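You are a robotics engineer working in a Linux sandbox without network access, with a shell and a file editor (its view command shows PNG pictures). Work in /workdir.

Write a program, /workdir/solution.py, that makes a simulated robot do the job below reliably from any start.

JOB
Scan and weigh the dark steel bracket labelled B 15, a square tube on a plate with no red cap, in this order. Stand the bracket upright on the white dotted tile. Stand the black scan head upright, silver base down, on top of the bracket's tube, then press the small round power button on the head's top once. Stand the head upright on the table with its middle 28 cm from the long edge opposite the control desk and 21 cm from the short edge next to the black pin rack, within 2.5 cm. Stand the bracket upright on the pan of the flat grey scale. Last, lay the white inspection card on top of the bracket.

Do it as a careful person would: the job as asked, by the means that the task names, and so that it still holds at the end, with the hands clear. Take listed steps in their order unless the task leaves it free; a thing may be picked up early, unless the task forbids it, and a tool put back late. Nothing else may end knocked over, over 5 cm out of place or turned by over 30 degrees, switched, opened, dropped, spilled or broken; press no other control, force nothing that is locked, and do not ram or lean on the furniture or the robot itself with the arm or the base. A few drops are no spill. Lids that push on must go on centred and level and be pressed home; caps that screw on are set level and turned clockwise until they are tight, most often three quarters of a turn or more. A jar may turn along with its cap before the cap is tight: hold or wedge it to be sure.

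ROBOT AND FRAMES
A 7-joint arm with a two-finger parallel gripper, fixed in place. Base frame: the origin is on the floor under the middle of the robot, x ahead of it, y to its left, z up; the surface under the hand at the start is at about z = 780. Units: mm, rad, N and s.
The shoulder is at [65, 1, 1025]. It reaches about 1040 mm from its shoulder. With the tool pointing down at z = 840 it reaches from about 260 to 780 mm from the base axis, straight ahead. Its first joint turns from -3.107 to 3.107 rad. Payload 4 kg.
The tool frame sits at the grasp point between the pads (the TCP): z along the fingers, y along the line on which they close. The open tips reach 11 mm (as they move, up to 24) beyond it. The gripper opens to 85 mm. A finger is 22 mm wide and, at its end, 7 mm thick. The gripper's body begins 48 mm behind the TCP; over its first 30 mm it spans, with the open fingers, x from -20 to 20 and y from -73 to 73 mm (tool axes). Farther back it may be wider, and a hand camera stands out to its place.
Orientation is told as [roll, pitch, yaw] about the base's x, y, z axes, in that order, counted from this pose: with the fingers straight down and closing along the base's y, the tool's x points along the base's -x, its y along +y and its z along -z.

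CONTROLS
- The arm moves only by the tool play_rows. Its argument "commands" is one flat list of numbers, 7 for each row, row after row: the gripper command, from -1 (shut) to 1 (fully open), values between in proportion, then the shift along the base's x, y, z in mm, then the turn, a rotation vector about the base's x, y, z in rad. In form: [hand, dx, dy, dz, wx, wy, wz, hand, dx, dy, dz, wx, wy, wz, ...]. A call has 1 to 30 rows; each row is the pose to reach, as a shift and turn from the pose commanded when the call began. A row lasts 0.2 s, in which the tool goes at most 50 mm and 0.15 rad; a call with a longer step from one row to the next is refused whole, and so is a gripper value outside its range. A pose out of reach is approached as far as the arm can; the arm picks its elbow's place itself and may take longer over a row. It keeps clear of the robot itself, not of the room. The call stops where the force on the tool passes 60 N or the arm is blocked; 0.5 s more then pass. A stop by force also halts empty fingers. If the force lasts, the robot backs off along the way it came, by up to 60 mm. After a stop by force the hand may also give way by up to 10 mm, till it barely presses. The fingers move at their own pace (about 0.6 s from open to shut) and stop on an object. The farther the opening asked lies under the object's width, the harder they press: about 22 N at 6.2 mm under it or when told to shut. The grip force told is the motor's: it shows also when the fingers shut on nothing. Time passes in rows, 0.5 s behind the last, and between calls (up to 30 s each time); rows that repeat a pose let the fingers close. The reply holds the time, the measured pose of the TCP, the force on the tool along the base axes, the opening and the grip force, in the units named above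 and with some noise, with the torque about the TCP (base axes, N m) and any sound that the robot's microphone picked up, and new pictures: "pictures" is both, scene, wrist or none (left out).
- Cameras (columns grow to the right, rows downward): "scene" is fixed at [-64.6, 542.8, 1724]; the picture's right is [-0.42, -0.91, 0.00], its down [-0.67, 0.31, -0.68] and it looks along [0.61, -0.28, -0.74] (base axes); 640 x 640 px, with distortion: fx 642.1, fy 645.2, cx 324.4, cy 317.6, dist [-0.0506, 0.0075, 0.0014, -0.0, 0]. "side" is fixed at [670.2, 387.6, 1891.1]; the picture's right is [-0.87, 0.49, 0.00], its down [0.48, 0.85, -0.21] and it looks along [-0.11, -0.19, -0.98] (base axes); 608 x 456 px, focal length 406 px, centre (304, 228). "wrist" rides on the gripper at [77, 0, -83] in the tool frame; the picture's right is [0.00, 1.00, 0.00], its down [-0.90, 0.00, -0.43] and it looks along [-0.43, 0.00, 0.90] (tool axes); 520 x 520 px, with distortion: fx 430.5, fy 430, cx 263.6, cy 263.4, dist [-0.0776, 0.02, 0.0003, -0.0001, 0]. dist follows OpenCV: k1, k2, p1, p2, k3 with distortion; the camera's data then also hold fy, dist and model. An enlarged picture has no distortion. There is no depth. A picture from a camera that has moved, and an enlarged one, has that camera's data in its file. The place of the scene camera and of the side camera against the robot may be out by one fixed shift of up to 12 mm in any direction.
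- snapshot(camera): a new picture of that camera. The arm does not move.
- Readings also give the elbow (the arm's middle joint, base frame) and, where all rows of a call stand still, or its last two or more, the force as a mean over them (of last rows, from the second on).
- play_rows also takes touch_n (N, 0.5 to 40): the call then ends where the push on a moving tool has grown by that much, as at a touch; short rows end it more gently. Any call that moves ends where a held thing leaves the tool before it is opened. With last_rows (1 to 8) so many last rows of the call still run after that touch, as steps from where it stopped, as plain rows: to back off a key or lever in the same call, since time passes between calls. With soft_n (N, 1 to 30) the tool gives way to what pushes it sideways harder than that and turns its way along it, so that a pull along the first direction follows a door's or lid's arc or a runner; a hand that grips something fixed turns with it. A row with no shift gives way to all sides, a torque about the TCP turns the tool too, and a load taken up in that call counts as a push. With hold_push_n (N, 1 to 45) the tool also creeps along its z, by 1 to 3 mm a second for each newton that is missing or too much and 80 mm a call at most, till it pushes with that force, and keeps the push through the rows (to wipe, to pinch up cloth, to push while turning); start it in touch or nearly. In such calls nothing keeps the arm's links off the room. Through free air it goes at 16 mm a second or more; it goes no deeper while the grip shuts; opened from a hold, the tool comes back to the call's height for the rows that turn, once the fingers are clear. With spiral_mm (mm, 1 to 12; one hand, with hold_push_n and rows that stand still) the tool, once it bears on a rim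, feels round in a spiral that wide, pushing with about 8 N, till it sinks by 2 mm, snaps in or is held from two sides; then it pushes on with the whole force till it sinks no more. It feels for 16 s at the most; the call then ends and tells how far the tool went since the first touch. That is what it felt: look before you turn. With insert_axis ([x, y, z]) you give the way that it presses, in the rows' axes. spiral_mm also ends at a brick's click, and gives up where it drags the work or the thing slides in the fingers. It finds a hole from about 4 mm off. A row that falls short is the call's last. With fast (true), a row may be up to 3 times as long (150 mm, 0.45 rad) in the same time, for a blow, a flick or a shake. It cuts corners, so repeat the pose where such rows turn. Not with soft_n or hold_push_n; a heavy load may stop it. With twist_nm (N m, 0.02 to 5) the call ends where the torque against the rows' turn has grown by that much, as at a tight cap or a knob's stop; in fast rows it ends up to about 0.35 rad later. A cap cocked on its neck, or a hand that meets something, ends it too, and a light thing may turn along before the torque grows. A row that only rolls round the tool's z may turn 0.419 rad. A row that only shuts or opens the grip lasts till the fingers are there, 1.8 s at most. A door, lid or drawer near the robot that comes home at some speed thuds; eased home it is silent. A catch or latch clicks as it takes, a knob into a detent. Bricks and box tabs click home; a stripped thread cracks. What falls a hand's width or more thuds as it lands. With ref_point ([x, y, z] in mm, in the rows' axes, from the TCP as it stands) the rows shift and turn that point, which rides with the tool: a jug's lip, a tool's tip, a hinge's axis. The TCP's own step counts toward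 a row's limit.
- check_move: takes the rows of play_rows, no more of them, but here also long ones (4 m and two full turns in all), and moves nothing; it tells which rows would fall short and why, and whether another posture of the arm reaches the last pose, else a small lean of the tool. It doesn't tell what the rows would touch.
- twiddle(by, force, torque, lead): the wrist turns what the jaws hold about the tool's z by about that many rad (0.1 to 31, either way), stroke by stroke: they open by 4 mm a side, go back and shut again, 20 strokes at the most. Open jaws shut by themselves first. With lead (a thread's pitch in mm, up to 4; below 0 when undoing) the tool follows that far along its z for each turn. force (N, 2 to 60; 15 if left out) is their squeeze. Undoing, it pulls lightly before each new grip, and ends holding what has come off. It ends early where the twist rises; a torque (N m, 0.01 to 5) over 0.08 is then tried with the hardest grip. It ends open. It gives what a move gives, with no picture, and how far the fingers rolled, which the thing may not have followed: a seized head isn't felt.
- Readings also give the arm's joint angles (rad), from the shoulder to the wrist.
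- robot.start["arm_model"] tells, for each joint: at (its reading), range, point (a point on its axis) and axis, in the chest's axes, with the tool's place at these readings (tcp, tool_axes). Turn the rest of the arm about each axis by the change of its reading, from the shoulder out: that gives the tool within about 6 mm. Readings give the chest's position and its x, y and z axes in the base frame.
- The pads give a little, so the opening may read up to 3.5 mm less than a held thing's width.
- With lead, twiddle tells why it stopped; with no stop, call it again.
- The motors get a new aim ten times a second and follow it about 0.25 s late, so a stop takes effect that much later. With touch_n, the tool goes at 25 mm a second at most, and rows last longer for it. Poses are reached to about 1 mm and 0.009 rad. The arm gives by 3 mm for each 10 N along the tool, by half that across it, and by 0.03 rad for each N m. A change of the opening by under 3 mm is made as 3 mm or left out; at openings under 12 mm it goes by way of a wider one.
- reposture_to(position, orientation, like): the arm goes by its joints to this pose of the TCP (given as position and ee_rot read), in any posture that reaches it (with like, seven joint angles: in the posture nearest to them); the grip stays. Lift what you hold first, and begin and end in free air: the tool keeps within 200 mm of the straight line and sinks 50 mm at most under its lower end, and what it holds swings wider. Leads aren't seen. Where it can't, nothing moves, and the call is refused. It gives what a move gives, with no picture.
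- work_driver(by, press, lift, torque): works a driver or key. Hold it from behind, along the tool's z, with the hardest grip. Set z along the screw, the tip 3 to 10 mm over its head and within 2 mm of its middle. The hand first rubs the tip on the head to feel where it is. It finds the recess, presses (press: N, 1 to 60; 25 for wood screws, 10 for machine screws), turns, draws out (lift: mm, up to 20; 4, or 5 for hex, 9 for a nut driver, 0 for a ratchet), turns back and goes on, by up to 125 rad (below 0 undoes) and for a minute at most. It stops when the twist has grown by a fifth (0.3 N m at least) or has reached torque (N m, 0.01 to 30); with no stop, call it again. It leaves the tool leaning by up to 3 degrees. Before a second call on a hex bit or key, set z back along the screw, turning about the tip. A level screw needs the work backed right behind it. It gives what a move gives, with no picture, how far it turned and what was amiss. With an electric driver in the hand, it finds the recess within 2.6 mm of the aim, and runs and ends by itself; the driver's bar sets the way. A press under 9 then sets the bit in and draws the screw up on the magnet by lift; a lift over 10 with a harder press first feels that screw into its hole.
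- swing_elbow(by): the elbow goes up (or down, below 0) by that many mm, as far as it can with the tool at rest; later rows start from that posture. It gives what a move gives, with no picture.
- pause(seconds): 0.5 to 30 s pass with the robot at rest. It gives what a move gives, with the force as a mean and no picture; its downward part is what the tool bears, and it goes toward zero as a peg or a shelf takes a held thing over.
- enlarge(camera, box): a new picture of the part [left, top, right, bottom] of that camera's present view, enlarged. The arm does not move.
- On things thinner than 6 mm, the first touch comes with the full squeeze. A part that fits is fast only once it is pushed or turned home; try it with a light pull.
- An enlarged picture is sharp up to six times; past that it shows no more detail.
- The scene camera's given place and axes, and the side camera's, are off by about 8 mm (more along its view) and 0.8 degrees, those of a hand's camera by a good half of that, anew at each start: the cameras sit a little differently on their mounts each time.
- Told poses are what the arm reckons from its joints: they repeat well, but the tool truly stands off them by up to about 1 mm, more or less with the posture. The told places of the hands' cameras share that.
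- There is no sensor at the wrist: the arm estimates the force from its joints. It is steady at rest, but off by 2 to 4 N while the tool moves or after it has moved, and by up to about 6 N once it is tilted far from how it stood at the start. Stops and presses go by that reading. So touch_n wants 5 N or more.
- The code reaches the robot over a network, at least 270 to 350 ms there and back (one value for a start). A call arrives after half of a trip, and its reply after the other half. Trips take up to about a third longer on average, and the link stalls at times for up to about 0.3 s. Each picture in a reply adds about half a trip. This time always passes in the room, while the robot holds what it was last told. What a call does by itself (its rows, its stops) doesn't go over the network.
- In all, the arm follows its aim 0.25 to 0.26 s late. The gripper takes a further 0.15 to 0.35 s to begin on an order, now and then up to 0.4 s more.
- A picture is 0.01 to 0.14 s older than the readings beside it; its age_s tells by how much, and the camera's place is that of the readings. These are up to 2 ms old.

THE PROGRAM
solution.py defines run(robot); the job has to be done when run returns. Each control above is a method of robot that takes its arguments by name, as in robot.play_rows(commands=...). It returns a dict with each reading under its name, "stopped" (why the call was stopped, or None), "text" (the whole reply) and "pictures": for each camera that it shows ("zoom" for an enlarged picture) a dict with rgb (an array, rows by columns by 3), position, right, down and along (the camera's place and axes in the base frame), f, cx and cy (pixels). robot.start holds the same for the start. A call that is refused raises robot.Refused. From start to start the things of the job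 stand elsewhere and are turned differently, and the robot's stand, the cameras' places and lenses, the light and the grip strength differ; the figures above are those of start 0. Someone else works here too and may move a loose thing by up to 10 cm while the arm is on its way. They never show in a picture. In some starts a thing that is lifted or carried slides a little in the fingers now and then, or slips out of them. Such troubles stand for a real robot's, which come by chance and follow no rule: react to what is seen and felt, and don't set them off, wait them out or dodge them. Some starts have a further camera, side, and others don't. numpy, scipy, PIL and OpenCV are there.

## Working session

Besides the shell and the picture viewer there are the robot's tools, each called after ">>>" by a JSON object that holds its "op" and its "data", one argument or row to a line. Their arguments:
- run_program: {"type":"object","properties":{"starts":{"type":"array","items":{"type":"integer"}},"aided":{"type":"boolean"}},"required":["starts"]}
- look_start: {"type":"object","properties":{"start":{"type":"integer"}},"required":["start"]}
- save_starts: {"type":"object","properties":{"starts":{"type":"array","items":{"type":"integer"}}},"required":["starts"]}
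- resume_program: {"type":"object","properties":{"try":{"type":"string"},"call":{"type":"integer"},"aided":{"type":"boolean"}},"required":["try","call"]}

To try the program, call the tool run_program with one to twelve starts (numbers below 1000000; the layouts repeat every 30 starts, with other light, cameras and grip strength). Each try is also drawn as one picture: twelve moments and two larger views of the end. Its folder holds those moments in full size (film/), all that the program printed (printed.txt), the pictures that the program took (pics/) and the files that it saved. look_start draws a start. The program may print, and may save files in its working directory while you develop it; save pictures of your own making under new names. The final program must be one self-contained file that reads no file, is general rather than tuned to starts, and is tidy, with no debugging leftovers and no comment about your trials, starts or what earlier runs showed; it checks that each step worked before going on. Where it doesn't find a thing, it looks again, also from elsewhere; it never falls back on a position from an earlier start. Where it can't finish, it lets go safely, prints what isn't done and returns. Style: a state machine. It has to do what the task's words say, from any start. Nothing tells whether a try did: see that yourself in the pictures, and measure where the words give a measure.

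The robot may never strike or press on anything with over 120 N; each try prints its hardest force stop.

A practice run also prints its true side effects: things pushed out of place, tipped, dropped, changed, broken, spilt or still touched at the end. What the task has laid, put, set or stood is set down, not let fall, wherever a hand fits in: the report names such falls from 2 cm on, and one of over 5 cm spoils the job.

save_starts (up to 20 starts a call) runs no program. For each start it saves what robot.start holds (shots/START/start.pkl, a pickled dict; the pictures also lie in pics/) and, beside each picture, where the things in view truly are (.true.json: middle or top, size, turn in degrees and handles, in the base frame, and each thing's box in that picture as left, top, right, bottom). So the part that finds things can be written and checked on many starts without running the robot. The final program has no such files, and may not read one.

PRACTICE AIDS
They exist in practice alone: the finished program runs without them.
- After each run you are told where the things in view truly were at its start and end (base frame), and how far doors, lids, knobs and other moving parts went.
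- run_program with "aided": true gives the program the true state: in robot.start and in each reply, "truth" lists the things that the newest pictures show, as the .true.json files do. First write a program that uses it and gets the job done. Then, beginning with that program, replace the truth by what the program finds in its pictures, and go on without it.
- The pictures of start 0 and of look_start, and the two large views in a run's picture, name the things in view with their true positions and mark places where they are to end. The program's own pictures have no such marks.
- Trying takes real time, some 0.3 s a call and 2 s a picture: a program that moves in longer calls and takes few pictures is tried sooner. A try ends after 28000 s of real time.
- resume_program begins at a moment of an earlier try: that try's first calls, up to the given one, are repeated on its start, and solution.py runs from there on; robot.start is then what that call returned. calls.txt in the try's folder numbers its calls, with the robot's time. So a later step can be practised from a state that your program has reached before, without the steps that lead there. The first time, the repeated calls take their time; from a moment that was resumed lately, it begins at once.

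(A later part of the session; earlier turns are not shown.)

>>> {"op": "run_program", "data": {
  "starts": [106,107,108,109,110,111,112,113],
  "aided": true
}}

```text
start 106: the program ran to its end; ended at 489 s after 194 calls; force stops 0; side effects: none; picture: runs/018_start106/film.png
truly, at the start (base frame, mm): welded bracket middle [323.0, 150.0, 815.0], turned -44.0 degrees; calibration tile middle [391.0, 413.0, 788.0], turned 153.0 degrees; black scan head middle [683.0, 108.0, 868.0], turned -90.0 degrees; scan head power button middle [702.0, 60.0, 923.0], slid to -0.0 (shut 0.0, open 2.0); welding table top top [665.0, 440.0, 780.0], turned 180.0 degrees; parts scale pan top [669.0, 362.0, 798.0], turned 180.0 degrees; index card middle [540.0, 579.0, 781.0], turned -65.0 degrees
truly, at the end (base frame, mm): welded bracket middle [677.0, 357.0, 833.0], turned -44.0 degrees; calibration tile middle [391.0, 413.0, 788.0], turned 153.0 degrees; black scan head middle [503.0, -19.0, 868.0], turned -90.0 degrees; scan head power button middle [522.0, -68.0, 923.0], slid to -0.0 (shut 0.0, open 2.0); welding table top top [665.0, 440.0, 780.0], turned 180.0 degrees; parts scale pan top [669.0, 362.0, 798.0], turned 180.0 degrees; index card middle [670.0, 365.0, 869.0], turned 144.0 degrees; pack catch lever middle [503.0, -8.0, 964.0], turned to 0.0 degrees (shut 0.0, open 90.0); battery pack middle [503.0, 19.0, 939.0], turned -90.0 degrees; large go gauge pin middle [805.0, 20.0, 817.0], turned 180.0 degrees; large no-go gauge pin middle [805.0, -34.0, 817.0], turned -160.0 degrees; medium go gauge pin middle [805.0, -87.0, 817.0], turned -140.0 degrees
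truly, parts that move: scan head power button slides from 0 (shut) to 2 (open) mm: -0 at the start, -0 to 1.5 on the way, -0 at the end; parts scale tare button slides from 0 (shut) to 2 (open) mm: -0 at the start, -0 to -0 on the way, -0 at the end; pack catch lever turns from 0 (shut) to 90 (open) degrees: 0 at the start, 0 to 0 on the way, 0 at the end; emergency stop button slides from 0 (shut) to 8 (open) mm: 0 at the start, 0 to 0 on the way, 0 at the end; near clamp arm turns from 0 (shut) to 55 (open) degrees: -0.3 at the start, -0.3 to -0.3 on the way, -0.3 at the end; reset button slides from 0 (shut) to 4 (open) mm: -0 at the start, -0 to -0 on the way, -0 at the end; hatch down button slides from 0 (shut) to 4 (open) mm: -0 at the start, -0 to -0 on the way, -0 at the end; far clamp lever turns from 0 (shut) to 90 (open) degrees: 0 at the start, 0 to 0 on the way, 0 at the end
Could not slide the card over the table's edge: the card is not where it was seen.
The job is done.

start 107: the program ran to its end; ended at 482 s after 194 calls; force stops 0; side effects: none; picture: runs/018_start107/film.png
truly, at the start (base frame, mm): welded bracket middle [366.0, 29.0, 815.0], turned -107.0 degrees; calibration tile middle [378.0, 245.0, 788.0], turned -93.0 degrees; black scan head middle [679.0, 5.0, 868.0], turned -90.0 degrees; scan head power button middle [698.0, -43.0, 923.0], slid to -0.0 (shut 0.0, open 2.0); welding table top top [615.0, 340.0, 780.0], turned 180.0 degrees; parts scale pan top [546.0, 262.0, 798.0], turned 180.0 degrees; index card middle [451.0, 500.0, 781.0], turned 99.0 degrees; pack catch lever middle [679.0, 16.0, 964.0], turned to 0.0 degrees (shut 0.0, open 90.0)
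truly, at the end (base frame, mm): welded bracket middle [542.0, 254.0, 833.0], turned -106.0 degrees; calibration tile middle [378.0, 245.0, 788.0], turned -93.0 degrees; black scan head middle [452.0, -119.0, 868.0], turned -119.0 degrees; scan head power button middle [445.0, -171.0, 923.0], slid to -0.0 (shut 0.0, open 2.0); welding table top top [615.0, 340.0, 780.0], turned 180.0 degrees; parts scale pan top [546.0, 262.0, 798.0], turned 180.0 degrees; index card middle [543.0, 263.0, 869.0], turned -35.0 degrees; pack catch lever middle [457.0, -110.0, 964.0], turned to 0.0 degrees (shut 0.0, open 90.0); battery pack middle [470.0, -86.0, 939.0], turned -119.0 degrees; large go gauge pin middle [755.0, -80.0, 817.0], turned 180.0 degrees; large no-go gauge pin middle [755.0, -134.0, 817.0], turned -160.0 degrees; medium go gauge pin middle [755.0, -187.0, 817.0], turned -140.0 degrees; small go gauge pin middle [755.0, -240.0, 817.0], turned -120.0 degrees
truly, parts that move: scan head power button slides from 0 (shut) to 2 (open) mm: -0 at the start, -0 to 1.5 on the way, -0 at the end; pack catch lever turns from 0 (shut) to 90 (open) degrees: 0 at the start, 0 to 0 on the way, 0 at the end; parts scale tare button slides from 0 (shut) to 2 (open) mm: -0 at the start, -0 to -0 on the way, -0 at the end; emergency stop button slides from 0 (shut) to 8 (open) mm: 0 at the start, 0 to 0 on the way, 0 at the end; near clamp arm turns from 0 (shut) to 55 (open) degrees: -0.3 at the start, -0.3 to -0.3 on the way, -0.3 at the end; reset button slides from 0 (shut) to 4 (open) mm: -0 at the start, -0 to -0 on the way, -0 at the end; hatch down button slides from 0 (shut) to 4 (open) mm: -0 at the start, -0 to -0 on the way, -0 at the end; far clamp lever turns from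 0 (shut) to 90 (open) degrees: 0 at the start, 0 to 0 on the way, 0 at the end
The job is done.

start 108: the program ran to its end; ended at 667 s after 259 calls; force stops 0; side effects: none; picture: runs/018_start108/film.png
truly, at the start (base frame, mm): welded bracket middle [428.0, 46.0, 815.0], turned -159.0 degrees; calibration tile middle [336.0, 303.0, 788.0], turned -41.0 degrees; black scan head middle [758.0, 155.0, 868.0], turned -90.0 degrees; scan head power button middle [777.0, 107.0, 923.0], slid to -0.0 (shut 0.0, open 2.0); welding table top top [665.0, 390.0, 780.0], turned 180.0 degrees; parts scale pan top [700.0, 358.0, 798.0], turned 180.0 degrees; index card middle [621.0, 603.0, 781.0], turned 8.0 degrees; pack catch lever middle [758.0, 166.0, 964.0], turned to 0.0 degrees (shut 0.0, open 90.0)
truly, at the end (base frame, mm): welded bracket middle [694.0, 355.0, 833.0], turned -159.0 degrees; calibration tile middle [336.0, 303.0, 788.0], turned -41.0 degrees; black scan head middle [500.0, -69.0, 868.0], turned -120.0 degrees; scan head power button middle [493.0, -121.0, 923.0], slid to -0.0 (shut 0.0, open 2.0); welding table top top [665.0, 390.0, 780.0], turned 180.0 degrees; parts scale pan top [700.0, 358.0, 798.0], turned 180.0 degrees; index card middle [702.0, 358.0, 869.0], turned -5.0 degrees; pack catch lever middle [506.0, -60.0, 964.0], turned to 0.0 degrees (shut 0.0, open 90.0); battery pack middle [520.0, -37.0, 939.0], turned -120.0 degrees; large go gauge pin middle [805.0, -30.0, 817.0], turned 180.0 degrees; large no-go gauge pin middle [805.0, -84.0, 817.0], turned -160.0 degrees
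truly, parts that move: scan head power button slides from 0 (shut) to 2 (open) mm: -0 at the start, -0 to 1.5 on the way, -0 at the end; pack catch lever turns from 0 (shut) to 90 (open) degrees: 0 at the start, 0 to 0 on the way, 0 at the end; parts scale tare button slides from 0 (shut) to 2 (open) mm: -0 at the start, -0 to -0 on the way, -0 at the end; near clamp arm turns from 0 (shut) to 55 (open) degrees: -0.3 at the start, -0.3 to -0.3 on the way, -0.3 at the end; emergency stop button slides from 0 (shut) to 8 (open) mm: 0 at the start, 0 to 0 on the way, 0 at the end; reset button slides from 0 (shut) to 4 (open) mm: -0 at the start, -0 to -0 on the way, -0 at the end; hatch down button slides from 0 (shut) to 4 (open) mm: -0 at the start, -0 to -0 on the way, -0 at the end; near clamp lever turns from 0 (shut) to 90 (open) degrees: 0 at the start, 0 to 0 on the way, 0 at the end
Could not lay the card on the bracket: the card does not stand out over the table's edge.
Could not lay the card on the bracket: the card does not stand out over the table's edge.
Could not lay the card on the bracket: the card does not stand out over the table's edge.
The job is done.

start 109: the program ran to its end; ended at 537 s after 210 calls; force stops 0; side effects: none; picture: runs/018_start109/film.png
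truly, at the start (base frame, mm): welded bracket middle [354.0, 35.0, 815.0], turned -2.0 degrees; calibration tile middle [270.0, 284.0, 788.0], turned 56.0 degrees; black scan head middle [611.0, 180.0, 868.0], turned -90.0 degrees; scan head power button middle [630.0, 132.0, 923.0], slid to -0.0 (shut 0.0, open 2.0); welding table top top [665.0, 390.0, 780.0], turned 180.0 degrees; parts scale pan top [700.0, 378.0, 798.0], turned 180.0 degrees; index card middle [544.0, 598.0, 781.0], turned 137.0 degrees; pack catch lever middle [611.0, 191.0, 964.0], turned to 0.0 degrees (shut 0.0, open 90.0); battery pack middle [611.0, 218.0, 939.0], turned -90.0 degrees
truly, at the end (base frame, mm): welded bracket middle [711.0, 378.0, 833.0], turned -3.0 degrees; calibration tile middle [270.0, 284.0, 788.0], turned 56.0 degrees; black scan head middle [501.0, -69.0, 868.0], turned -121.0 degrees; scan head power button middle [492.0, -120.0, 923.0], slid to -0.0 (shut 0.0, open 2.0); welding table top top [665.0, 390.0, 780.0], turned 180.0 degrees; parts scale pan top [700.0, 378.0, 798.0], turned 180.0 degrees; index card middle [701.0, 379.0, 869.0], turned 174.0 degrees; pack catch lever middle [506.0, -60.0, 964.0], turned to 0.0 degrees (shut 0.0, open 90.0); battery pack middle [520.0, -36.0, 939.0], turned -121.0 degrees; large go gauge pin middle [805.0, -30.0, 817.0], turned 180.0 degrees; large no-go gauge pin middle [805.0, -84.0, 817.0], turned -160.0 degrees; medium go gauge pin middle [805.0, -137.0, 817.0], turned -140.0 degrees
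truly, parts that move: scan head power button slides from 0 (shut) to 2 (open) mm: -0 at the start, -0 to 1.5 on the way, -0 at the end; pack catch lever turns from 0 (shut) to 90 (open) degrees: 0 at the start, 0 to 0 on the way, 0 at the end; parts scale tare button slides from 0 (shut) to 2 (open) mm: -0 at the start, -0 to -0 on the way, -0 at the end; emergency stop button slides from 0 (shut) to 8 (open) mm: 0 at the start, 0 to 0 on the way, 0 at the end; reset button slides from 0 (shut) to 4 (open) mm: -0 at the start, -0 to -0 on the way, -0 at the end; hatch down button slides from 0 (shut) to 4 (open) mm: -0 at the start, -0 to -0 on the way, -0 at the end; near clamp lever turns from 0 (shut) to 90 (open) degrees: 0 at the start, 0 to 0 on the way, 0 at the end; far clamp lever turns from 0 (shut) to 90 (open) degrees: 0 at the start, 0 to 0 on the way, 0 at the end
The job is done.

start 110: the program ran to its end; ended at 1254 s after 515 calls; force stops 0; side effects: none; picture: runs/018_start110/film.png
truly, at the start (base frame, mm): welded bracket middle [504.0, 135.0, 815.0], turned 19.0 degrees; calibration tile middle [508.0, 439.0, 788.0], turned -115.0 degrees; black scan head middle [773.0, -10.0, 868.0], turned -90.0 degrees; scan head power button middle [792.0, -58.0, 923.0], slid to -0.0 (shut 0.0, open 2.0); welding table top top [715.0, 340.0, 780.0], turned 180.0 degrees; parts scale pan top [698.0, 262.0, 798.0], turned 180.0 degrees; index card middle [566.0, 563.0, 781.0], turned 8.0 degrees
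truly, at the end (base frame, mm): welded bracket middle [706.0, 265.0, 833.0], turned 18.0 degrees; calibration tile middle [508.0, 439.0, 788.0], turned -115.0 degrees; black scan head middle [550.0, -120.0, 868.0], turned -120.0 degrees; scan head power button middle [542.0, -172.0, 923.0], slid to -0.0 (shut 0.0, open 2.0); welding table top top [715.0, 340.0, 780.0], turned 180.0 degrees; parts scale pan top [698.0, 262.0, 798.0], turned 180.0 degrees; index card middle [667.0, 418.0, 791.0], turned 0.0 degrees; pack catch lever middle [555.0, -111.0, 964.0], turned to 0.0 degrees (shut 0.0, open 90.0); battery pack middle [569.0, -88.0, 939.0], turned -120.0 degrees; small go gauge pin middle [855.0, -240.0, 817.0], turned -120.0 degrees; medium go gauge pin middle [855.0, -187.0, 817.0], turned -140.0 degrees
truly, parts that move: scan head power button slides from 0 (shut) to 2 (open) mm: -0 at the start, -0 to 1.5 on the way, -0 at the end; parts scale tare button slides from 0 (shut) to 2 (open) mm: -0 at the start, -0 to 2 on the way, -0 at the end; pack catch lever turns from 0 (shut) to 90 (open) degrees: 0 at the start, 0 to 0 on the way, 0 at the end; emergency stop button slides from 0 (shut) to 8 (open) mm: 0 at the start, 0 to 0 on the way, 0 at the end; reset button slides from 0 (shut) to 4 (open) mm: -0 at the start, -0 to -0 on the way, -0 at the end; hatch down button slides from 0 (shut) to 4 (open) mm: -0 at the start, -0 to -0 on the way, -0 at the end; near clamp arm turns from 0 (shut) to 55 (open) degrees: -0.3 at the start, -0.3 to -0.3 on the way, -0.3 at the end; far clamp lever turns from 0 (shut) to 90 (open) degrees: 0 at the start, 0 to 0 on the way, 0 at the end
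Could not slide the card over the table's edge: the card is not where it was seen.
Could not slide the card over the table's edge: the card is nowhere to be seen.
Could not slide the card over the table's edge: the card is nowhere to be seen.
Could not slide the card over the table's edge: the card is nowhere to be seen.
Could not slide the card over the table's edge: the card is nowhere to be seen.
Could not slide the card over the table's edge: the card is nowhere to be seen.
Not done:

start 111: the program ran to its end; ended at 489 s after 194 calls; force stops 0; side effects: none; picture: runs/018_start111/film.png
truly, at the start (base frame, mm): welded bracket middle [432.0, -99.0, 815.0], turned -63.0 degrees; calibration tile middle [439.0, 190.0, 788.0], turned 108.0 degrees; black scan head middle [586.0, 5.0, 868.0], turned -90.0 degrees; scan head power button middle [605.0, -43.0, 923.0], slid to -0.0 (shut 0.0, open 2.0); welding table top top [615.0, 390.0, 780.0], turned 180.0 degrees; parts scale pan top [650.0, 224.0, 798.0], turned 180.0 degrees; index card middle [457.0, 472.0, 781.0], turned -158.0 degrees; pack catch lever middle [586.0, 16.0, 964.0], turned to 0.0 degrees (shut 0.0, open 90.0); battery pack middle [586.0, 43.0, 939.0], turned -90.0 degrees
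truly, at the end (base frame, mm): welded bracket middle [655.0, 216.0, 833.0], turned -63.0 degrees; calibration tile middle [439.0, 190.0, 788.0], turned 108.0 degrees; black scan head middle [452.0, -69.0, 868.0], turned -90.0 degrees; scan head power button middle [471.0, -118.0, 923.0], slid to -0.0 (shut 0.0, open 2.0); welding table top top [615.0, 390.0, 780.0], turned 180.0 degrees; parts scale pan top [650.0, 224.0, 798.0], turned 180.0 degrees; index card middle [650.0, 226.0, 869.0], turned 145.0 degrees; pack catch lever middle [452.0, -58.0, 964.0], turned to 0.0 degrees (shut 0.0, open 90.0); battery pack middle [452.0, -31.0, 939.0], turned -90.0 degrees; large go gauge pin middle [755.0, -30.0, 817.0], turned 180.0 degrees; large no-go gauge pin middle [755.0, -84.0, 817.0], turned -160.0 degrees; medium go gauge pin middle [755.0, -137.0, 817.0], turned -140.0 degrees; small go gauge pin middle [755.0, -190.0, 817.0], turned -120.0 degrees
truly, parts that move: scan head power button slides from 0 (shut) to 2 (open) mm: -0 at the start, -0 to 1.4 on the way, -0 at the end; pack catch lever turns from 0 (shut) to 90 (open) degrees: 0 at the start, 0 to 0 on the way, 0 at the end; parts scale tare button slides from 0 (shut) to 2 (open) mm: -0 at the start, -0 to -0 on the way, -0 at the end; near clamp arm turns from 0 (shut) to 55 (open) degrees: -0.3 at the start, -0.3 to -0.3 on the way, -0.3 at the end; emergency stop button slides from 0 (shut) to 8 (open) mm: 0 at the start, 0 to 0 on the way, 0 at the end; far clamp lever turns from 0 (shut) to 90 (open) degrees: 0 at the start, 0 to 0 on the way, 0 at the end; reset button slides from 0 (shut) to 4 (open) mm: -0 at the start, -0 to -0 on the way, -0 at the end; near clamp lever turns from 0 (shut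) to 90 (open) degrees: 0 at the start, 0 to 0 on the way, 0 at the end
The job is done.

start 112: the program ran to its end; ended at 433 s after 166 calls; force stops 0; side effects: none; picture: runs/018_start112/film.png
truly, at the start (base frame, mm): welded bracket middle [435.0, -26.0, 815.0], turned -26.0 degrees; calibration tile middle [474.0, 317.0, 788.0], turned -125.0 degrees; black scan head middle [640.0, 188.0, 868.0], turned -90.0 degrees; scan head power button middle [659.0, 140.0, 923.0], slid to -0.0 (shut 0.0, open 2.0); welding table top top [665.0, 390.0, 780.0], turned 180.0 degrees; parts scale pan top [700.0, 409.0, 798.0], turned 180.0 degrees; index card middle [518.0, 528.0, 781.0], turned 44.0 degrees; pack catch lever middle [640.0, 199.0, 964.0], turned to 0.0 degrees (shut 0.0, open 90.0); battery pack middle [640.0, 226.0, 939.0], turned -90.0 degrees
truly, at the end (base frame, mm): welded bracket middle [709.0, 405.0, 833.0], turned -25.0 degrees; calibration tile middle [474.0, 317.0, 788.0], turned -125.0 degrees; black scan head middle [502.0, -71.0, 868.0], turned -120.0 degrees; scan head power button middle [494.0, -122.0, 923.0], slid to -0.0 (shut 0.0, open 2.0); welding table top top [665.0, 390.0, 780.0], turned 180.0 degrees; parts scale pan top [700.0, 409.0, 798.0], turned 180.0 degrees; index card middle [702.0, 406.0, 869.0], turned -6.0 degrees; pack catch lever middle [508.0, -61.0, 964.0], turned to 0.0 degrees (shut 0.0, open 90.0); battery pack middle [521.0, -38.0, 939.0], turned -120.0 degrees; large go gauge pin middle [805.0, -30.0, 817.0], turned 180.0 degrees; large no-go gauge pin middle [805.0, -84.0, 817.0], turned -160.0 degrees; medium go gauge pin middle [805.0, -137.0, 817.0], turned -140.0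 degrees
truly, parts that move: scan head power button slides from 0 (shut) to 2 (open) mm: -0 at the start, -0 to 1.4 on the way, -0 at the end; pack catch lever turns from 0 (shut) to 90 (open) degrees: 0 at the start, 0 to 0 on the way, 0 at the end; parts scale tare button slides from 0 (shut) to 2 (open) mm: -0 at the start, -0 to -0 on the way, -0 at the end; emergency stop button slides from 0 (shut) to 8 (open) mm: 0 at the start, 0 to 0 on the way, 0 at the end; reset button slides from 0 (shut) to 4 (open) mm: -0 at the start, -0 to -0 on the way, -0 at the end; hatch down button slides from 0 (shut) to 4 (open) mm: -0 at the start, -0 to -0 on the way, -0 at the end; near clamp lever turns from 0 (shut) to 90 (open) degrees: 0 at the start, 0 to 0 on the way, 0 at the end; air supply valve turns from 0 (shut) to 90 (open) degrees: 90 at the start, 90 to 90 on the way, 90 at the end
The job is done.

start 113: the program ran to its end; ended at 632 s after 246 calls; force stops 0; side effects: none; picture: runs/018_start113/film.png
truly, at the start (base frame, mm): welded bracket middle [363.0, 22.0, 815.0], turned 114.0 degrees; calibration tile middle [551.0, 358.0, 788.0], turned -32.0 degrees; black scan head middle [753.0, 98.0, 868.0], turned -90.0 degrees; scan head power button middle [772.0, 50.0, 923.0], slid to -0.0 (shut 0.0, open 2.0); welding table top top [715.0, 440.0, 780.0], turned 180.0 degrees; parts scale pan top [750.0, 328.0, 798.0], turned 180.0 degrees; index card middle [654.0, 587.0, 781.0], turned 8.0 degrees; pack catch lever middle [753.0, 109.0, 964.0], turned to 0.0 degrees (shut 0.0, open 90.0); battery pack middle [753.0, 136.0, 939.0], turned -90.0 degrees
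truly, at the end (base frame, mm): welded bracket middle [749.0, 335.0, 833.0], turned 113.0 degrees; calibration tile middle [551.0, 358.0, 788.0], turned -32.0 degrees; black scan head middle [553.0, -20.0, 868.0], turned -120.0 degrees; scan head power button middle [545.0, -71.0, 923.0], slid to -0.0 (shut 0.0, open 2.0); welding table top top [715.0, 440.0, 780.0], turned 180.0 degrees; parts scale pan top [750.0, 328.0, 798.0], turned 180.0 degrees; index card middle [751.0, 328.0, 869.0], turned -43.0 degrees; pack catch lever middle [559.0, -11.0, 964.0], turned to 0.0 degrees (shut 0.0, open 90.0); battery pack middle [573.0, 13.0, 939.0], turned -120.0 degrees
truly, parts that move: scan head power button slides from 0 (shut) to 2 (open) mm: -0 at the start, -0 to 1.5 on the way, -0 at the end; pack catch lever turns from 0 (shut) to 90 (open) degrees: 0 at the start, 0 to 0 on the way, 0 at the end; parts scale tare button slides from 0 (shut) to 2 (open) mm: -0 at the start, -0 to -0 on the way, -0 at the end; emergency stop button slides from 0 (shut) to 8 (open) mm: 0 at the start, 0 to 0 on the way, 0 at the end; near clamp arm turns from 0 (shut) to 55 (open) degrees: -0.3 at the start, -0.3 to -0.3 on the way, -0.3 at the end; reset button slides from 0 (shut) to 4 (open) mm: -0 at the start, -0 to -0 on the way, -0 at the end; far clamp lever turns from 0 (shut) to 90 (open) degrees: 0 at the start, 0 to 0 on the way, 0 at the end; near clamp lever turns from 0 (shut) to 90 (open) degrees: 0 at the start, 0 to 0 on the way, 0 at the end
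Could not lay the card on the bracket: the card does not stand out over the table's edge.
Could not lay the card on the bracket: the card does not stand out over the table's edge.
Could not lay the card on the bracket: the card does not stand out over the table's edge.
The job is done.
```

```bash
cd /workdir; cat dev/log.py; python3 dev/log.py 018:110 'card' | cut -c1-260 | head -120
```

```text
"""python3 dev/log.py RUN[:START],... [state-regex] [q] : short log.  Without a state only the notable lines."""
import sys,glob,re
files=[]
for run in sys.argv[1].split(','):
    n,_,s=run.partition(':')
    files+=sorted(glob.glob(f'/workdir/runs/{int(n):03d}_start{s or "*"}/log.txt'))
for f in files:
    print('==',f.split('/')[-2]); st=''; see=[]; conf=[]; holding=False
    for l in open(f):
        l=l.rstrip()
        if l.startswith('STATE'): st=l.split()[1]
        if len(sys.argv)>2:
            if re.search(sys.argv[2],st) and not re.fullmatch(r"   \. \d+ snapshot \{'camera': '\w+'\}",l):
                l=re.sub(r' T\[[^]]*\]','',l); l=re.sub(r'stopped in row \d+: the force on the tool changed[^"]*?\'','touch',l)
                l=re.sub(r' q( -?\d\.\d){7}','',l) if len(sys.argv)<4 else l
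                print(l[:220].replace('   . ',' ').replace('  ',' '))
        elif l.startswith('  SEE'): see.append(re.search(r' (\d\.\d\d) ',l)[1])
        elif l.startswith('  SIGHT'):
            m=re.search(r'err \[(.*?)\] (\S+)$',l); e=[float(x) for x in m[1].split()]+[float(m[2])] if m else [0]
            w,sc=re.search(r' (\d+) (\d\.\d\d) ',l).groups()
            if 'MISSED' in l or (max(map(abs,e))>(60 if w=='700' else 3.5) and (st!='calibrate' or w=='700')) or float(sc)<0.5: print(st,l[:100])
            see=[]
        elif l.startswith('confirm'): conf.append(('P' if st[0]=='p' else l.split()[-3][0])+l.split()[-2].lstrip('0'))
        elif l.startswith('   .'):
            op=re.search(r' op (\S+) ',l); op=float(op[1]) if op else 85
            moved=re.search(r'\[(bracket|scan head|tile|scale|card) \(.*',l)
            odd=moved and ((op>83 and st!='card_to_edge' and ' play 4 ' not in l) or re.search(r'\[(tile|scale) ',l) or any(float(t)>(7 if n=='card' else 3) for n,t in re.findall(r'\[([a-z ]+) \([^)]*, (\S+)\)\]',l)))
            if odd or re.search(r'REFUSED|left the tool|heard|fell|out of reach|passed|blocked',l) and not (st=='card_to_edge' and 'left the tool' in l) and not (st=='press_button' and 'click' in l):
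                print(st,re.sub(r' T\[[^]]*\]| q( -?\d\.\d){7}','',l)[:230].replace('   . ',' '))
        elif l.startswith(('  MOUNT','  TABLE')): pass
        elif not l.startswith(('STATE','  PLAN')): print(re.sub(r'(\.\d\d)\d+',r'\1',l)[:200])
    print('  confirm',' '.join(conf))
== 018_start110
STATE card_to_edge cpu 36
 PLAN 0.0 [0.84] None cpu 0.1
 133 350s play 14 p[522.6, 516.1, 1033.1] F[2.5, 1.0, -0.2] op 85.3 0.1
 SEE card 0.92 [565.8 563.3 780.1] 8 err [-0.2 0.3 0.1] 0.1
 SEE card 0.46 [525.3 444.6 796.1] -26 err [ -40.7 -118.4  16.1] -33.5
 SEE card 0.30 [633.8 351.1 798.1] 6 err [ 67.8 -211.9  18.1] -1.9
 SIGHT card 270 0.97 [565.8 563.3 780.1] err [-0.2 0.3 0.1] 0.1
 PLAN 2.1 [[288.14, 643.75, 780.12], 0.79, 1, -1.05, 0] None cpu 1.2
 PLAN 1.3 [0.0, -0.35] None cpu 1.5
 135 357s play 11 p[514.7, 551.6, 1011.9] F[3.4, -0.2, -0.8] op 85.3 0.1
 SEE card 0.92 [565.5 563.7 780.1] -172 err [-0.5 0.7 0.1] -0.0
 SEE card 0.42 [525.2 445. 796.1] 155 err [ -40.8 -118.  16.1] -33.4
 SIGHT card 130 0.97 [565.5 563.7 780.1] err [-0.5 0.7 0.1] 0.0
 137 360s play 8 p[550.7, 560.6, 919.1] F[2.4, -0.1, 1.5] op 85.3 0.1
 SEE card 0.93 [565.2 563. 780.1] 8 err [-0.8 -0.  0.1] 0.1
 SEE card 0.26 [471. 470.8 796.1] 153 err [-95. -92.2 16.1] -34.6
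 SIGHT card 130 0.98 [565.2 563. 780.1] err [-0.8 -0.  0.1] 0.1
 139 364s play 4 p[550.6, 560.7, 919.4] F[2.4, -0.1, 1.5] op 34.3 0.0
 140 366s play 9 p[591.2, 566.8, 832.1] F[1.7, 0.1, -1.2] op 34.3 0.0
confirm card 0.41 0.4
 142 371s play 17 {'touch_n': 6} p[591.7, 567.1, 806.7] F[2.4, 0.3, 0.0] op 34.3 0.1 ['touch]
 143 372s play 3 {'hold_push_n': 12} p[595.4, 568.7, 806.1] F[-1.0, -0.8, 8.6] op 34.8 0.2  [card (570.0, 565.0, 781.0, 8.0, 0)]
 144 377s play 20 {'hold_push_n': 12} p[468.8, 609.0, 806.2] F[6.7, -0.6, 17.2] op 33.3 1.8  [card (447.0, 601.0, 781.0, 13.0, 0)]
 145 379s play 6 p[461.6, 606.4, 807.8] F[2.3, 3.4, -1.4] op 32.5 0.1  [card (440.0, 600.0, 781.0, 13.0, 0)]
 146 382s play 4 p[461.6, 606.6, 808.2] F[2.3, 3.3, -1.4] op 85.3 0.0
 147 385s play 11 p[385.5, 589.2, 1013.2] F[2.0, 0.4, -0.6] op 85.3 0.0
 SEE card 0.92 [439. 600.5 780.1] -167 err [-1.  0.5 0.1] 0.3
 SEE card 0.33 [501.9 458.7 796.1] 65 err [ 61.9 -141.3  16.1] 51.9
 SIGHT card 130 0.97 [439. 600.5 780.1] err [-1.  0.5 0.1] 0.3
 PLAN 0.7 [0.0, -0.17] None cpu 1.2
 149 389s play 6 p[423.0, 582.7, 1019.7] F[1.4, 1.9, -1.7] op 85.3 0.0
 SEE card 0.94 [439.3 600.7 780.1] 13 err [-0.7 0.7 0.1] 0.1
 SEE card 0.33 [502.7 458.5 796.1] -115 err [ 62.7 -141.5  16.1] 51.7
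 SIGHT card 130 0.99 [439.3 600.7 780.1] err [-0.7 0.7 0.1] 0.1
 151 392s play 8 p[446.2, 598.3, 924.1] F[1.0, 2.0, 0.2] op 85.3 0.1
 SEE card 0.95 [439.1 600.3 780.1] 13 err [-0.9 0.3 0.1] 0.2
 SEE card 0.25 [472.6 471. 796.1] 153 err [ 32.6 -129.  16.1] -39.6
 SIGHT card 130 1.00 [439.1 600.3 780.1] err [-0.9 0.3 0.1] 0.2
 153 395s play 4 p[446.1, 598.3, 924.4] F[0.9, 1.8, 0.2] op 34.3 0.1
 154 398s play 9 p[469.1, 607.3, 830.7] F[0.5, 1.4, 0.9] op 34.3 0.1
confirm card 0.45 0.6
 156 403s play 17 {'touch_n': 6} p[469.5, 608.5, 805.9] F[0.9, 0.0, 1.1] op 34.3 0.1 ['touch]
 157 404s play 3 {'hold_push_n': 12} p[470.9, 609.2, 805.3] F[-1.2, -1.5, 11.2] op 34.8 0.4  [card (442.0, 602.0, 781.0, 13.0, 0)]
 158 410s play 23 {'hold_push_n': 12} p[321.7, 657.6, 805.6] F[4.4, 0.7, 13.5] op 33.5 2.2  [card (296.0, 644.0, 781.0, 24.0, 0)]
 159 412s play 6 p[317.0, 655.4, 812.2] F[2.1, 1.0, -1.7] op 33.3 0.1  [card (291.0, 643.0, 781.0, 24.0, 0)]
 160 414s play 4 p[317.0, 655.4, 811.9] F[2.2, 0.9, -1.7] op 85.3 0.1
 161 417s play 11 p[278.8, 633.0, 1022.0] F[1.3, 1.6, -1.4] op 85.3 0.0
 SEE card 0.93 [290.4 643.4 780.1] 24 err [-0.6 0.4 0.1] -0.3
 SIGHT card 130 0.98 [290.4 643.4 780.1] err [-0.6 0.4 0.1] -0.2
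STATE card_to_bracket cpu 43
 PLAN 0.0 [0.39] None cpu 0.1
 163 423s play 21 p[652.5, 244.0, 1088.2] F[0.4, 0.6, -1.2] op 85.3 0.0
 SEE bracket 0.20 [828.2 266.2 780.1] 90 err [130.5  3.9 -17.9] 71.6
 SEE bracket 0.23 [524.1 441.3 796.1] -115 err [-173.5 179.  -1.9] -133.3
 SEE bracket 0.84 [698. 262.9 798.1] 18 err [0.3 0.6 0.1] 0.2
 SIGHT bracket 270 0.89 [698. 263. 798.1] err [0.4 0.7 0.1] 0.0
 PLAN 1.9 [0.79, 1, -1.05, 0] None cpu 1.3
 165 432s play 24 p[182.7, 536.3, 1000.1] F[2.4, 0.9, -0.2] op 85.3 0.0
 SEE card 0.98 [290.5 643. 780.1] -156 err [-0.5 0.  0.1] -0.2
 SIGHT card 130 1.03 [290.5 643. 780.1] err [-0.5 0.  0.1] -0.2
 167 435s play 9 p[200.4, 553.4, 871.5] F[1.0, 1.8, -0.3] op 85.3 0.1
 SEE card 0.98 [291. 643. 780.1] -156 err [0. 0. 0.1] -0.2
 SIGHT card 130 1.03 [291. 643.1 780.1] err [-0.  0.1 0.1] -0.3
 169 438s play 4 p[200.5, 553.5, 871.9] F[0.9, 1.8, -0.3] op 30.4 0.0
 170 441s play 12 p[211.1, 563.2, 782.2] F[0.7, 0.8, -0.9] op 30.4 0.2
 171 444s play 12 {'touch_n': 8} p[244.2, 596.1, 782.0] F[1.3, 0.8, 0.5] op 30.4 0.1
 172 446s play 4 p[243.9, 595.9, 782.0] F[1.2, 0.9, 0.6] op 2.3 30.4  [card (291.0, 643.0, 784.0, 24.0, 1)]
 173 450s play 16 p[275.2, 627.1, 893.6] F[2.1, 1.3, -0.6] op 2.3 31.1  [card (323.0, 673.0, 890.0, 23.0, 5)]
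 174 456s play 26 p[633.7, 280.3, 902.8] F[4.6, 1.8, -2.9] op 2.3 30.9  [card (698.0, 262.0, 899.0, -36.0, 5)]
 175 457s play 1 p[633.6, 280.6, 902.8] F[4.5, 1.7, -3.0] op 2.3 30.6
 176 460s play 8 p[633.6, 280.7, 879.8] F[3.9, 1.3, 1.6] op 2.3 31.1  [card (698.0, 263.0, 876.0, -36.0, 5)]
 177 462s play 4 p[633.6, 280.8, 879.0] F[3.8, 1.9, 1.8] op 22.1 0.0  [card (697.0, 263.0, 869.0, -36.0, 0)]
 178 465s play 10 p[576.2, 295.3, 879.4] F[3.1, 0.5, -0.3] op 22.1 0.1  [card (639.0, 273.0, 870.0, -40.0, 1)]
 179 467s play 10 p[576.0, 296.1, 1059.2] F[2.3, -0.7, 0.0] op 22.1 0.1  [card (531.0, 288.0, 781.0, -60.0, 0)]
 180 470s play 4 p[576.0, 296.0, 1058.8] F[2.3, -0.7, 0.1] op 85.3 0.0
STATE card_to_edge cpu 48
 PLAN 0.2 [0.55] None cpu 0.1
 185 482s play 5 p[553.7, 301.8, 1039.3] F[1.5, -0.5, -1.6] op 85.3 0.1
 SEE card 0.93 [530.2 287.9 780.1] -60 err [-0.8 -0.1 0.1] -0.2
 SEE card 0.47 [655.3 274.4 868.1] 90 err [124.3 -13.6 88.1] -30.2
 SEE card 0.47 [491.7 434.5 796.1] -25 err [-39.3 146.5 16.1] 34.6
 SEE card 0.33 [652. 212.5 798.1] -90 err [121. -75.5 18.1] -30.2
 SIGHT card 270 0.98 [530.1 287.9 780.1] err [-0.9 -0.1 0.1] -0.2
 PLAN 2.8 [[287.35, 128.29, 780.12], -0.79, 1, 0.0, 0] None cpu 1.1
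 PLAN 0.1 [3.67, 0.0] None cpu 0.8
 187 492s play 25 p[541.9, 267.3, 1024.4] F[0.5, 1.5, 0.0] op 85.3 0.0
 SEE card 0.88 [531. 288.4 780.1] 120 err [-0.  0.4 0.1] -0.4
 SEE card 0.28 [645.1 242.9 868.1] 1 err [114.1 -45.1 88.1] 61.0
 SEE card 0.31 [516.6 429.6 796.1] -116 err [-14.4 141.6 16.1] -55.5
 SEE card 0.44 [674.8 350.4 798.1] 180 err [143.8 62.4 18.1] 59.9
 SIGHT card 130 0.93 [531. 288.4 780.1] err [-0.  0.4 0.1] -0.4
 189 495s play 8 p[542.8, 267.0, 924.1] F[0.2, 0.8, -0.7] op 85.3 0.1
 SEE card 0.92 [531.1 288.5 780.1] 120 err [0.1 0.5 0.1] -0.4
 SEE card 0.30 [627.8 281.2 868.1] 180 err [96.8 -6.8 88.1] 59.7
 SEE card 0.23 [548.8 403.7 796.1] -31 err [ 17.8 115.7 16.1] 29.2
 SEE card 0.36 [649.6 344.3 798.1] -93 err [118.6 56.3 18.1] -32.7
 SIGHT card 130 0.97 [531.1 288.5 780.1] err [0.1 0.5 0.1] -0.4
 191 498s play 4 p[542.8, 267.1, 924.4] F[0.1, 0.9, -0.7] op 34.1 0.0
 192 501s play 9 p[542.3, 267.8, 829.5] F[0.0, 1.9, -0.1] op 34.1 0.0
confirm card 0.71 0.5
 194 505s play 17 {'touch_n': 6} p[543.5, 267.8, 804.8] F[1.3, 1.1, -0.1] op 34.1 0.1 ['touch]
 195 507s play 3 {'hold_push_n': 12} p[544.5, 268.4, 804.3] F[-0.6, 0.0, 11.8] op 34.8 2.2
 196 511s play 19 {'hold_push_n': 12} p[433.8, 197.3, 804.5] F[4.3, 3.2, 10.5] op 33.5 1.4  [card (425.0, 229.0, 781.0, -48.0, 0)]
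 197 513s play 6 p[430.9, 195.0, 818.4] F[0.1, 0.4, -0.6] op 33.3 0.1  [card (422.0, 227.0, 781.0, -48.0, 0)]
 198 516s play 4 p[430.7, 194.9, 818.2] F[0.1, 0.5, -0.5] op 85.3 0.1
 199 519s play 11 p[431.5, 195.0, 1024.7] F[2.6, 2.0, -1.6] op 85.3 0.1
 SEE card 0.92 [422. 228.1 780.1] 132 err [-0.  1.1 0.1] -0.2
 SIGHT card 130 0.92 [422. 228.1 780.1] err [-0.  1.1 0.1] -0.2
 PLAN 0.7 [3.67, -0.17] None cpu 0.8
 201 522s play 6 p[467.9, 200.5, 1022.2] F[1.1, 1.1, -0.5] op 85.3 0.0
 SEE card 0.91 [421.7 227.6 780.1] 132 err [-0.3 0.6 0.1] -0.1
 SIGHT card 130 0.96 [421.7 227.5 780.1] err [-0.3 0.5 0.1] -0.1
 203 525s play 8 p[450.8, 204.7, 924.9] F[1.3, 0.0, 0.1] op 85.3 0.0
 SEE card 0.93 [421.8 227.9 780.1] 132 err [-0.2 0.9 0.1] -0.2
 SIGHT card 130 0.98 [421.7 227.9 780.1] err [-0.3 0.9 0.1] -0.2
 205 528s play 4 p[450.9, 204.7, 925.2] F[1.3, 0.0, 0.2] op 33.5 0.0
 206 531s play 9 p[431.9, 212.7, 830.6] F[1.5, 0.1, 1.1] op 33.5 0.0
confirm card 0.68 0.7
 208 536s play 17 {'touch_n': 6} p[430.9, 212.9, 806.8] F[0.5, 1.4, 1.1] op 33.5 0.2 ['touch]Traceback (most recent call last):
  File "/workdir/dev/log.py", line 16, in <module>
    print(l[:220].replace('   . ',' ').replace('  ',' '))
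    ~~~~~^^^^^^^^^^^^^^^^^^^^^^^^^^^^^^^^^^^^^^^^^^^^^^^^
BrokenPipeError: [Errno 32] Broken pipe
```

View /workdir/runs/018_start110/film.png

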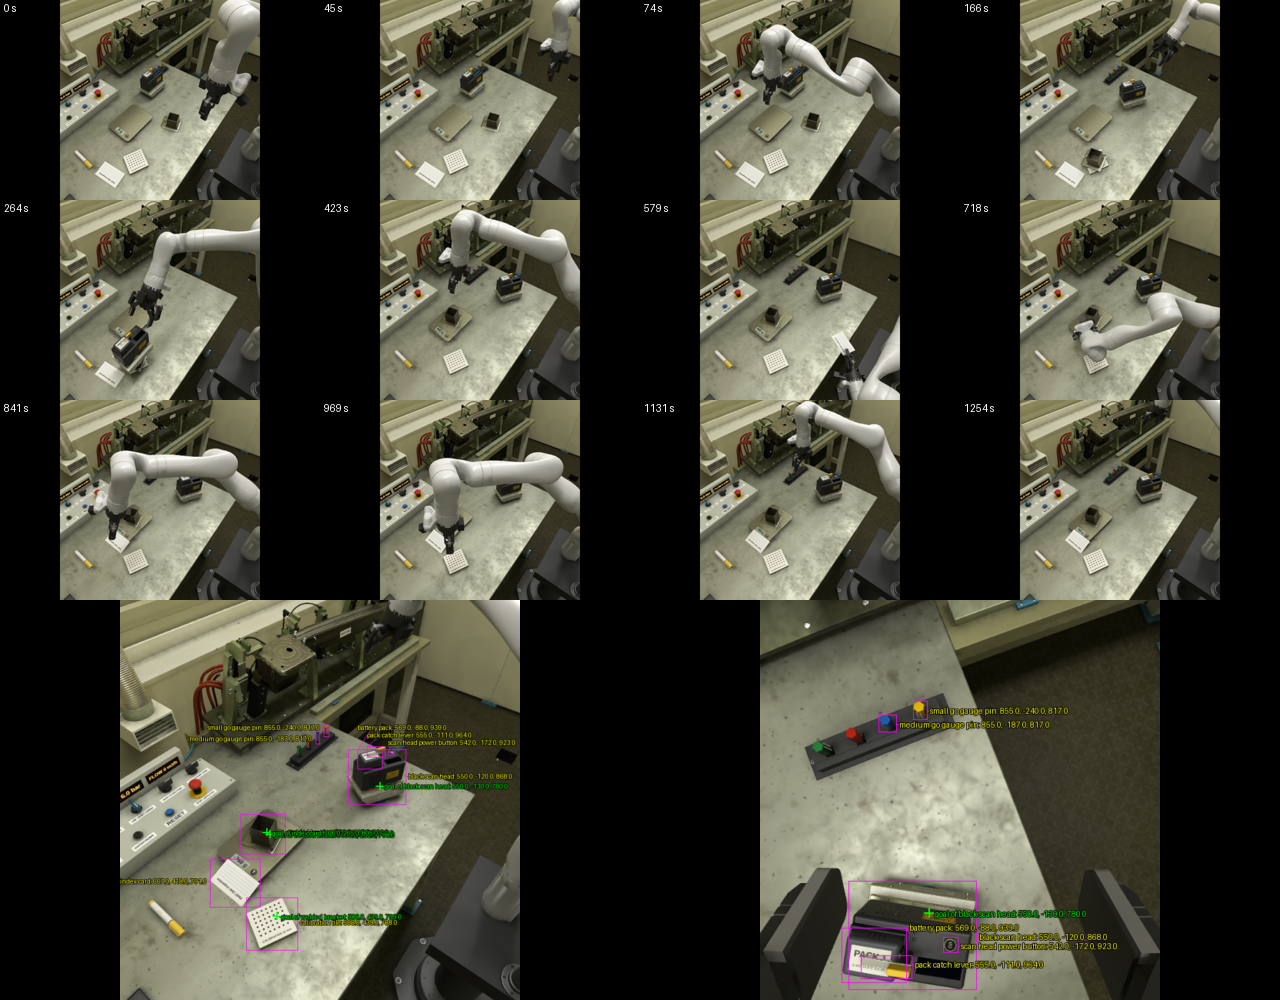

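```bash
cd /workdir; python3 dev/log.py 018:110 'card' | grep -v '^ SEE\|PLAN' | cut -c1-200 | sed -n '95,190p'
```

```text
 226 585s play 16 p[274.2, 148.7, 892.9] F[3.5, -0.4, 0.3] op 2.3 30.8  [card (322.0, 102.0, 888.0, -28.0, 5)]
 227 591s play 23 p[650.6, 308.9, 903.7] F[2.0, 0.8, 0.3] op 2.3 31.2  [card (698.0, 262.0, 899.0, -28.0, 5)]
 228 593s play 9 p[650.7, 310.3, 878.9] F[2.7, 0.6, 0.8] op 2.3 31.2  [card (699.0, 264.0, 875.0, -28.0, 5)]
 229 595s play 4 p[650.7, 310.3, 878.9] F[2.6, 0.6, 0.9] op 22.1 0.0  [card (698.0, 264.0, 869.0, -28.0, 0)]
 230 598s play 10 p[608.1, 353.2, 879.1] F[3.2, -1.1, 0.1] op 22.1 0.0  [card (672.0, 294.0, 869.0, -25.0, 1)]
 231 601s play 10 p[608.5, 352.3, 1059.3] F[4.0, -0.2, -1.3] op 22.1 0.0  [card (652.0, 353.0, 801.0, 3.0, 3)]
 232 604s play 4 p[608.5, 352.3, 1058.9] F[4.0, -0.3, -1.1] op 85.3 0.0
STATE card_to_edge cpu 61
 241 627s play 20 p[618.7, 332.7, 1057.0] F[1.1, 0.9, -1.5] op 85.3 0.1
 SIGHT card 270 0.64 MISSED [650.8 354.3 798.1] err [-1.2 1.3 0.1] -0.3
 243 634s play 20 p[598.8, 363.3, 1052.5] F[0.8, -0.1, -0.1] op 85.3 0.0
 SIGHT card 270 1.01 [652.6 353.1 798.1] err [0.6 0.1 0.1] -0.4
 245 643s play 26 p[632.4, 340.0, 1042.0] F[0.0, 0.1, -0.7] op 85.3 0.0
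 246 646s play 9 p[641.3, 333.8, 1039.7] F[0.6, 0.1, -1.0] op 85.3 0.1
 SIGHT card 130 0.68 [652.3 356.5 798.1] err [0.3 3.5 0.1] -0.7
 248 649s play 8 p[661.7, 348.5, 940.5] F[-0.3, 2.1, 0.7] op 85.3 0.0
 SIGHT card 130 0.57 MISSED [649.9 355.1 798.1] err [-2.1 2.1 0.1] 1.0
 250 653s play 8 p[639.7, 336.8, 1039.5] F[1.2, -0.5, -1.2] op 85.3 0.0
 251 655s play 5 p[641.2, 336.5, 1038.4] F[1.4, -0.4, -0.7] op 85.3 0.0
 SIGHT card 130 0.69 [652.2 356.4 798.1] err [0.2 3.4 0.1] -0.7
 253 659s play 8 p[661.5, 349.6, 941.0] F[0.9, -0.2, 0.0] op 85.3 0.0
 SIGHT card 130 0.57 MISSED [650.1 355.2 798.1] err [-1.9 2.2 0.1] 1.0
 255 662s play 8 p[641.0, 336.5, 1038.8] F[1.4, 0.0, 1.2] op 85.3 0.0
 256 665s play 5 p[639.5, 336.7, 1038.8] F[3.2, -1.3, 0.8] op 85.3 0.0
 SIGHT card 130 0.67 [652.2 356.5 798.1] err [0.2 3.5 0.1] -0.8
 258 668s play 8 p[662.1, 348.7, 941.7] F[2.0, 0.5, 0.2] op 85.3 0.0
 SIGHT card 130 0.57 MISSED [650. 355.1 798.1] err [-2.  2.1 0.1] 1.1
 260 672s play 8 p[640.1, 337.3, 1038.7] F[0.6, 0.5, -0.4] op 85.3 0.0
 261 674s play 5 p[640.6, 336.1, 1038.3] F[-0.5, 0.2, 0.4] op 85.3 0.2
 SIGHT card 130 0.69 [652. 356.2 798.1] err [-0.  3.2 0.1] -0.8
 263 678s play 8 p[661.0, 348.8, 941.3] F[0.9, 0.4, -1.1] op 85.3 0.1
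 SIGHT card 130 0.58 MISSED [649.7 355.4 798.1] err [-2.3 2.4 0.1] 1.1
 265 681s play 8 p[640.8, 336.7, 1039.3] F[-0.7, 0.4, 0.1] op 85.3 0.1
Could not slide the card over the table's edge: the card is not where it was seen.
 266 683s play 4 p[640.8, 336.6, 1039.2] F[-0.7, 0.5, 0.2] op 85.3 0.2
 267 687s play 16 p[631.1, 330.8, 1218.4] F[2.2, 0.5, -0.8] op 85.3 0.0
 268 688s play 4 p[631.2, 330.8, 1218.1] F[2.3, 0.5, -0.8] op 85.3 0.1
STATE card_to_edge cpu 72
 269 693s play 20 p[616.9, 335.9, 1055.2] F[-0.1, -0.3, -0.5] op 85.3 0.2
 SIGHT card 270 0.69 [651.7 354.5 798.1] err [-0.3 1.5 0.1] -0.4
 271 702s play 17 p[517.3, 437.8, 964.8] F[2.0, 0.6, 1.0] op 85.3 0.2
 SIGHT card 130 1.01 [652.2 353.3 798.1] err [0.2 0.3 0.1] -0.2
 273 706s play 8 p[584.4, 401.1, 900.1] F[2.8, 0.4, -1.0] op 85.3 0.0
 SIGHT card 130 0.91 [651.6 353.5 798.1] err [-0.4 0.5 0.1] -0.1
 275 709s play 4 p[584.6, 400.9, 900.4] F[2.8, 0.2, -1.1] op 34.3 0.1
 276 712s play 10 p[666.3, 359.6, 846.9] F[1.7, 1.6, -0.1] op 34.3 0.1
confirm card 0.31 0.7
 278 717s play 17 {'touch_n': 6} p[666.9, 359.7, 823.4] F[2.3, 0.3, 2.9] op 34.8 0.7 ['heard: click', 'touch] [card (653.0, 353.0, 801.0, 3.0, 1)] [parts scale tare button 0.8]
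 279 718s play 3 {'hold_push_n': 12} p[671.5, 359.0, 822.2] F[-2.4, 2.1, 8.3] op 34.8 0.5  [card (657.0, 352.0, 800.0, 3.0, 0)] [parts scale tare button 2.0]
 280 724s play 22 {'hold_push_n': 12} p[685.0, 487.8, 801.7] F[-1.3, -10.3, 20.4] op 32.5 4.7  [card (667.0, 418.0, 791.0, 0.0, 17)]
 281 726s play 6 p[681.2, 493.3, 802.7] F[0.3, 2.1, 0.1] op 32.0 0.1 ['stopped in row 6: the held thing left the tool; the commanded pose is ']
 282 728s play 4 p[681.1, 493.5, 802.6] F[-0.2, 1.7, 0.3] op 85.3 0.1
 283 731s play 13 p[487.3, 567.5, 962.7] F[2.5, 0.9, -0.6] op 85.3 0.1
 SIGHT card 130 0.52 MISSED [510.7 423.4 796.1] err [-156.3  5.4  18.1] 64.7
 285 737s play 17 p[579.2, 459.7, 1048.9] F[-0.3, 0.6, -0.5] op 85.3 0.0
 SIGHT card 270 0.45 MISSED [665.7 417.2 780.1] err [-1.3 -0.8 2.1] -0.2
 287 743s play 20 p[557.1, 485.4, 1047.1] F[1.9, 0.5, -1.4] op 85.3 0.0
 SIGHT card 270 0.47 MISSED [499.2 456.8 796.1] err [-167.8  38.8  18.1] -25.4
 289 746s play 8 p[460.7, 470.9, 1053.8] F[1.7, 0.7, 0.6] op 85.3 0.1
 SIGHT card 270 0.44 MISSED [524.5 444. 796.1] err [-142.5  26.  18.1] -25.4
 SIGHT card 700 0.44 MISSED [485.6 454.6 796.1] err [-181.4  36.6  18.1] 65.1
 292 754s play 20 p[478.8, 446.6, 1056.0] F[1.5, -0.3, -1.5] op 85.3 0.1
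 SIGHT card 270 0.44 MISSED [525.2 443.5 796.1] err [-141.8  25.5  18.1] -25.3
 SIGHT card 700 0.71 [666.7 438.9 780.1] err [-0.3 20.9 2.1] -0.0
 295 762s play 22 p[637.2, 375.2, 1031.3] F[0.8, 1.0, -0.3] op 85.3 0.0
 SIGHT card 270 0.49 MISSED [501.4 455.5 796.1] err [-165.6  37.5  18.1] -25.6
 297 766s play 9 p[516.3, 417.7, 1053.9] F[0.5, 1.1, -1.0] op 85.3 0.1
 SIGHT card 270 0.44 MISSED [490.7 435. 796.1] err [-176.3  17.  18.1] -25.4
 299 771s play 18 p[432.0, 273.3, 1037.5] F[2.3, 1.9, -0.3] op 85.3 0.0
 SIGHT card 270 0.38 MISSED [309.4 54. 780.1] err [-357.6 -364.   2.1] 89.8
 301 775s play 12 p[667.7, 236.9, 1038.6] F[0.9, 0.8, -1.4] op 85.3 0.0
 SIGHT card 270 0.44 MISSED [716.7 210.4 798.1] err [ 49.7 -207.6  20.1] -0.1
 303 781s play 16 p[400.1, 501.8, 1040.8] F[2.1, 1.7, 0.4] op 85.3 0.2
 SIGHT card 270 0.47 MISSED [524. 443.9 796.1] err [-143.  25.9  18.1] -25.5
 305 784s play 9 p[511.1, 430.6, 1056.0] F[0.5, 0.2, -1.3] op 85.3 0.1
 SIGHT card 270 0.50 MISSED [667.5 413.5 780.1] err [ 0.5 -4.5 2.1] 0.1
 307 788s play 8 p[632.2, 447.0, 1026.6] F[0.2, -0.3, 0.1] op 85.3 0.1
 SIGHT card 270 0.48 MISSED [491. 436. 796.1] err [-176.  18.  18.1] -25.2
 309 792s play 9 p[486.7, 432.1, 1057.1] F[1.2, 0.9, 0.9] op 85.3 0.1
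 SIGHT card 270 0.46 MISSED [667.9 413.6 780.1] err [ 0.9 -4.4 2.1] 2.2
 311 796s play 13 p[362.8, 667.7, 1024.7] F[0.4, 0.7, -1.0] op 85.3 0.0
 SIGHT card 270 0.45 MISSED [596.2 779.9 780.1] err [-70.8 361.9  2.1] -0.4
 313 800s play 12 p[602.2, 635.1, 992.2] F[0.5, 2.0, -0.3] op 85.3 0.1
 SIGHT card 270 0.55 MISSED [596.2 782.1 780.1] err [-70.8 364.1  2.1] -0.2
 315 804s play 7 p[518.0, 668.1, 1001.6] F[1.0, 1.3, -0.3] op 85.3 0.0
 SIGHT card 270 0.60 MISSED [597. 780.3 780.1] err [-70. 362.3  2.1] -0.4
 317 811s play 26 p[438.7, -0.8, 1037.5] F[2.4, 2.2, -0.1] op 85.3 0.1
 SIGHT card 270 0.36 MISSED [ 309.9 -180.9 780.1] err [-357.1 -598.9  2.1] -89.8
 319 815s play 12 p[686.1, 0.7, 1040.3] F[-0.3, 0.9, 0.7] op 85.3 0.0
 SIGHT card 270 0.33 MISSED [713.9 133.2 780.1] err [ 46.9 -284.8  2.1] 0.1
 321 820s play 16 p[431.0, -273.0, 1038.4] F[2.6, 2.1, -0.8] op 85.3 0.1
 SIGHT card 270 0.49 MISSED [ 336. -290.4 780.1] err [-331. -708.4  2.1] -0.2
 323 823s play 7 p[362.6, -317.9, 1038.3] F[2.2, 1.0, -0.6] op 85.3 0.2
 SIGHT card 270 0.48 MISSED [ 335.7 -290.7 780.1] err [-331.3 -708.7  2.1] 0.0
 325 827s play 14 p[667.6, -237.8, 1038.2] F[1.4, 1.2, -1.6] op 85.3 0.0
 SIGHT card 270 0.32 MISSED [ 646.7 -289.5 780.1] err [ -20.3 -707.5  2.1] 0.1
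```

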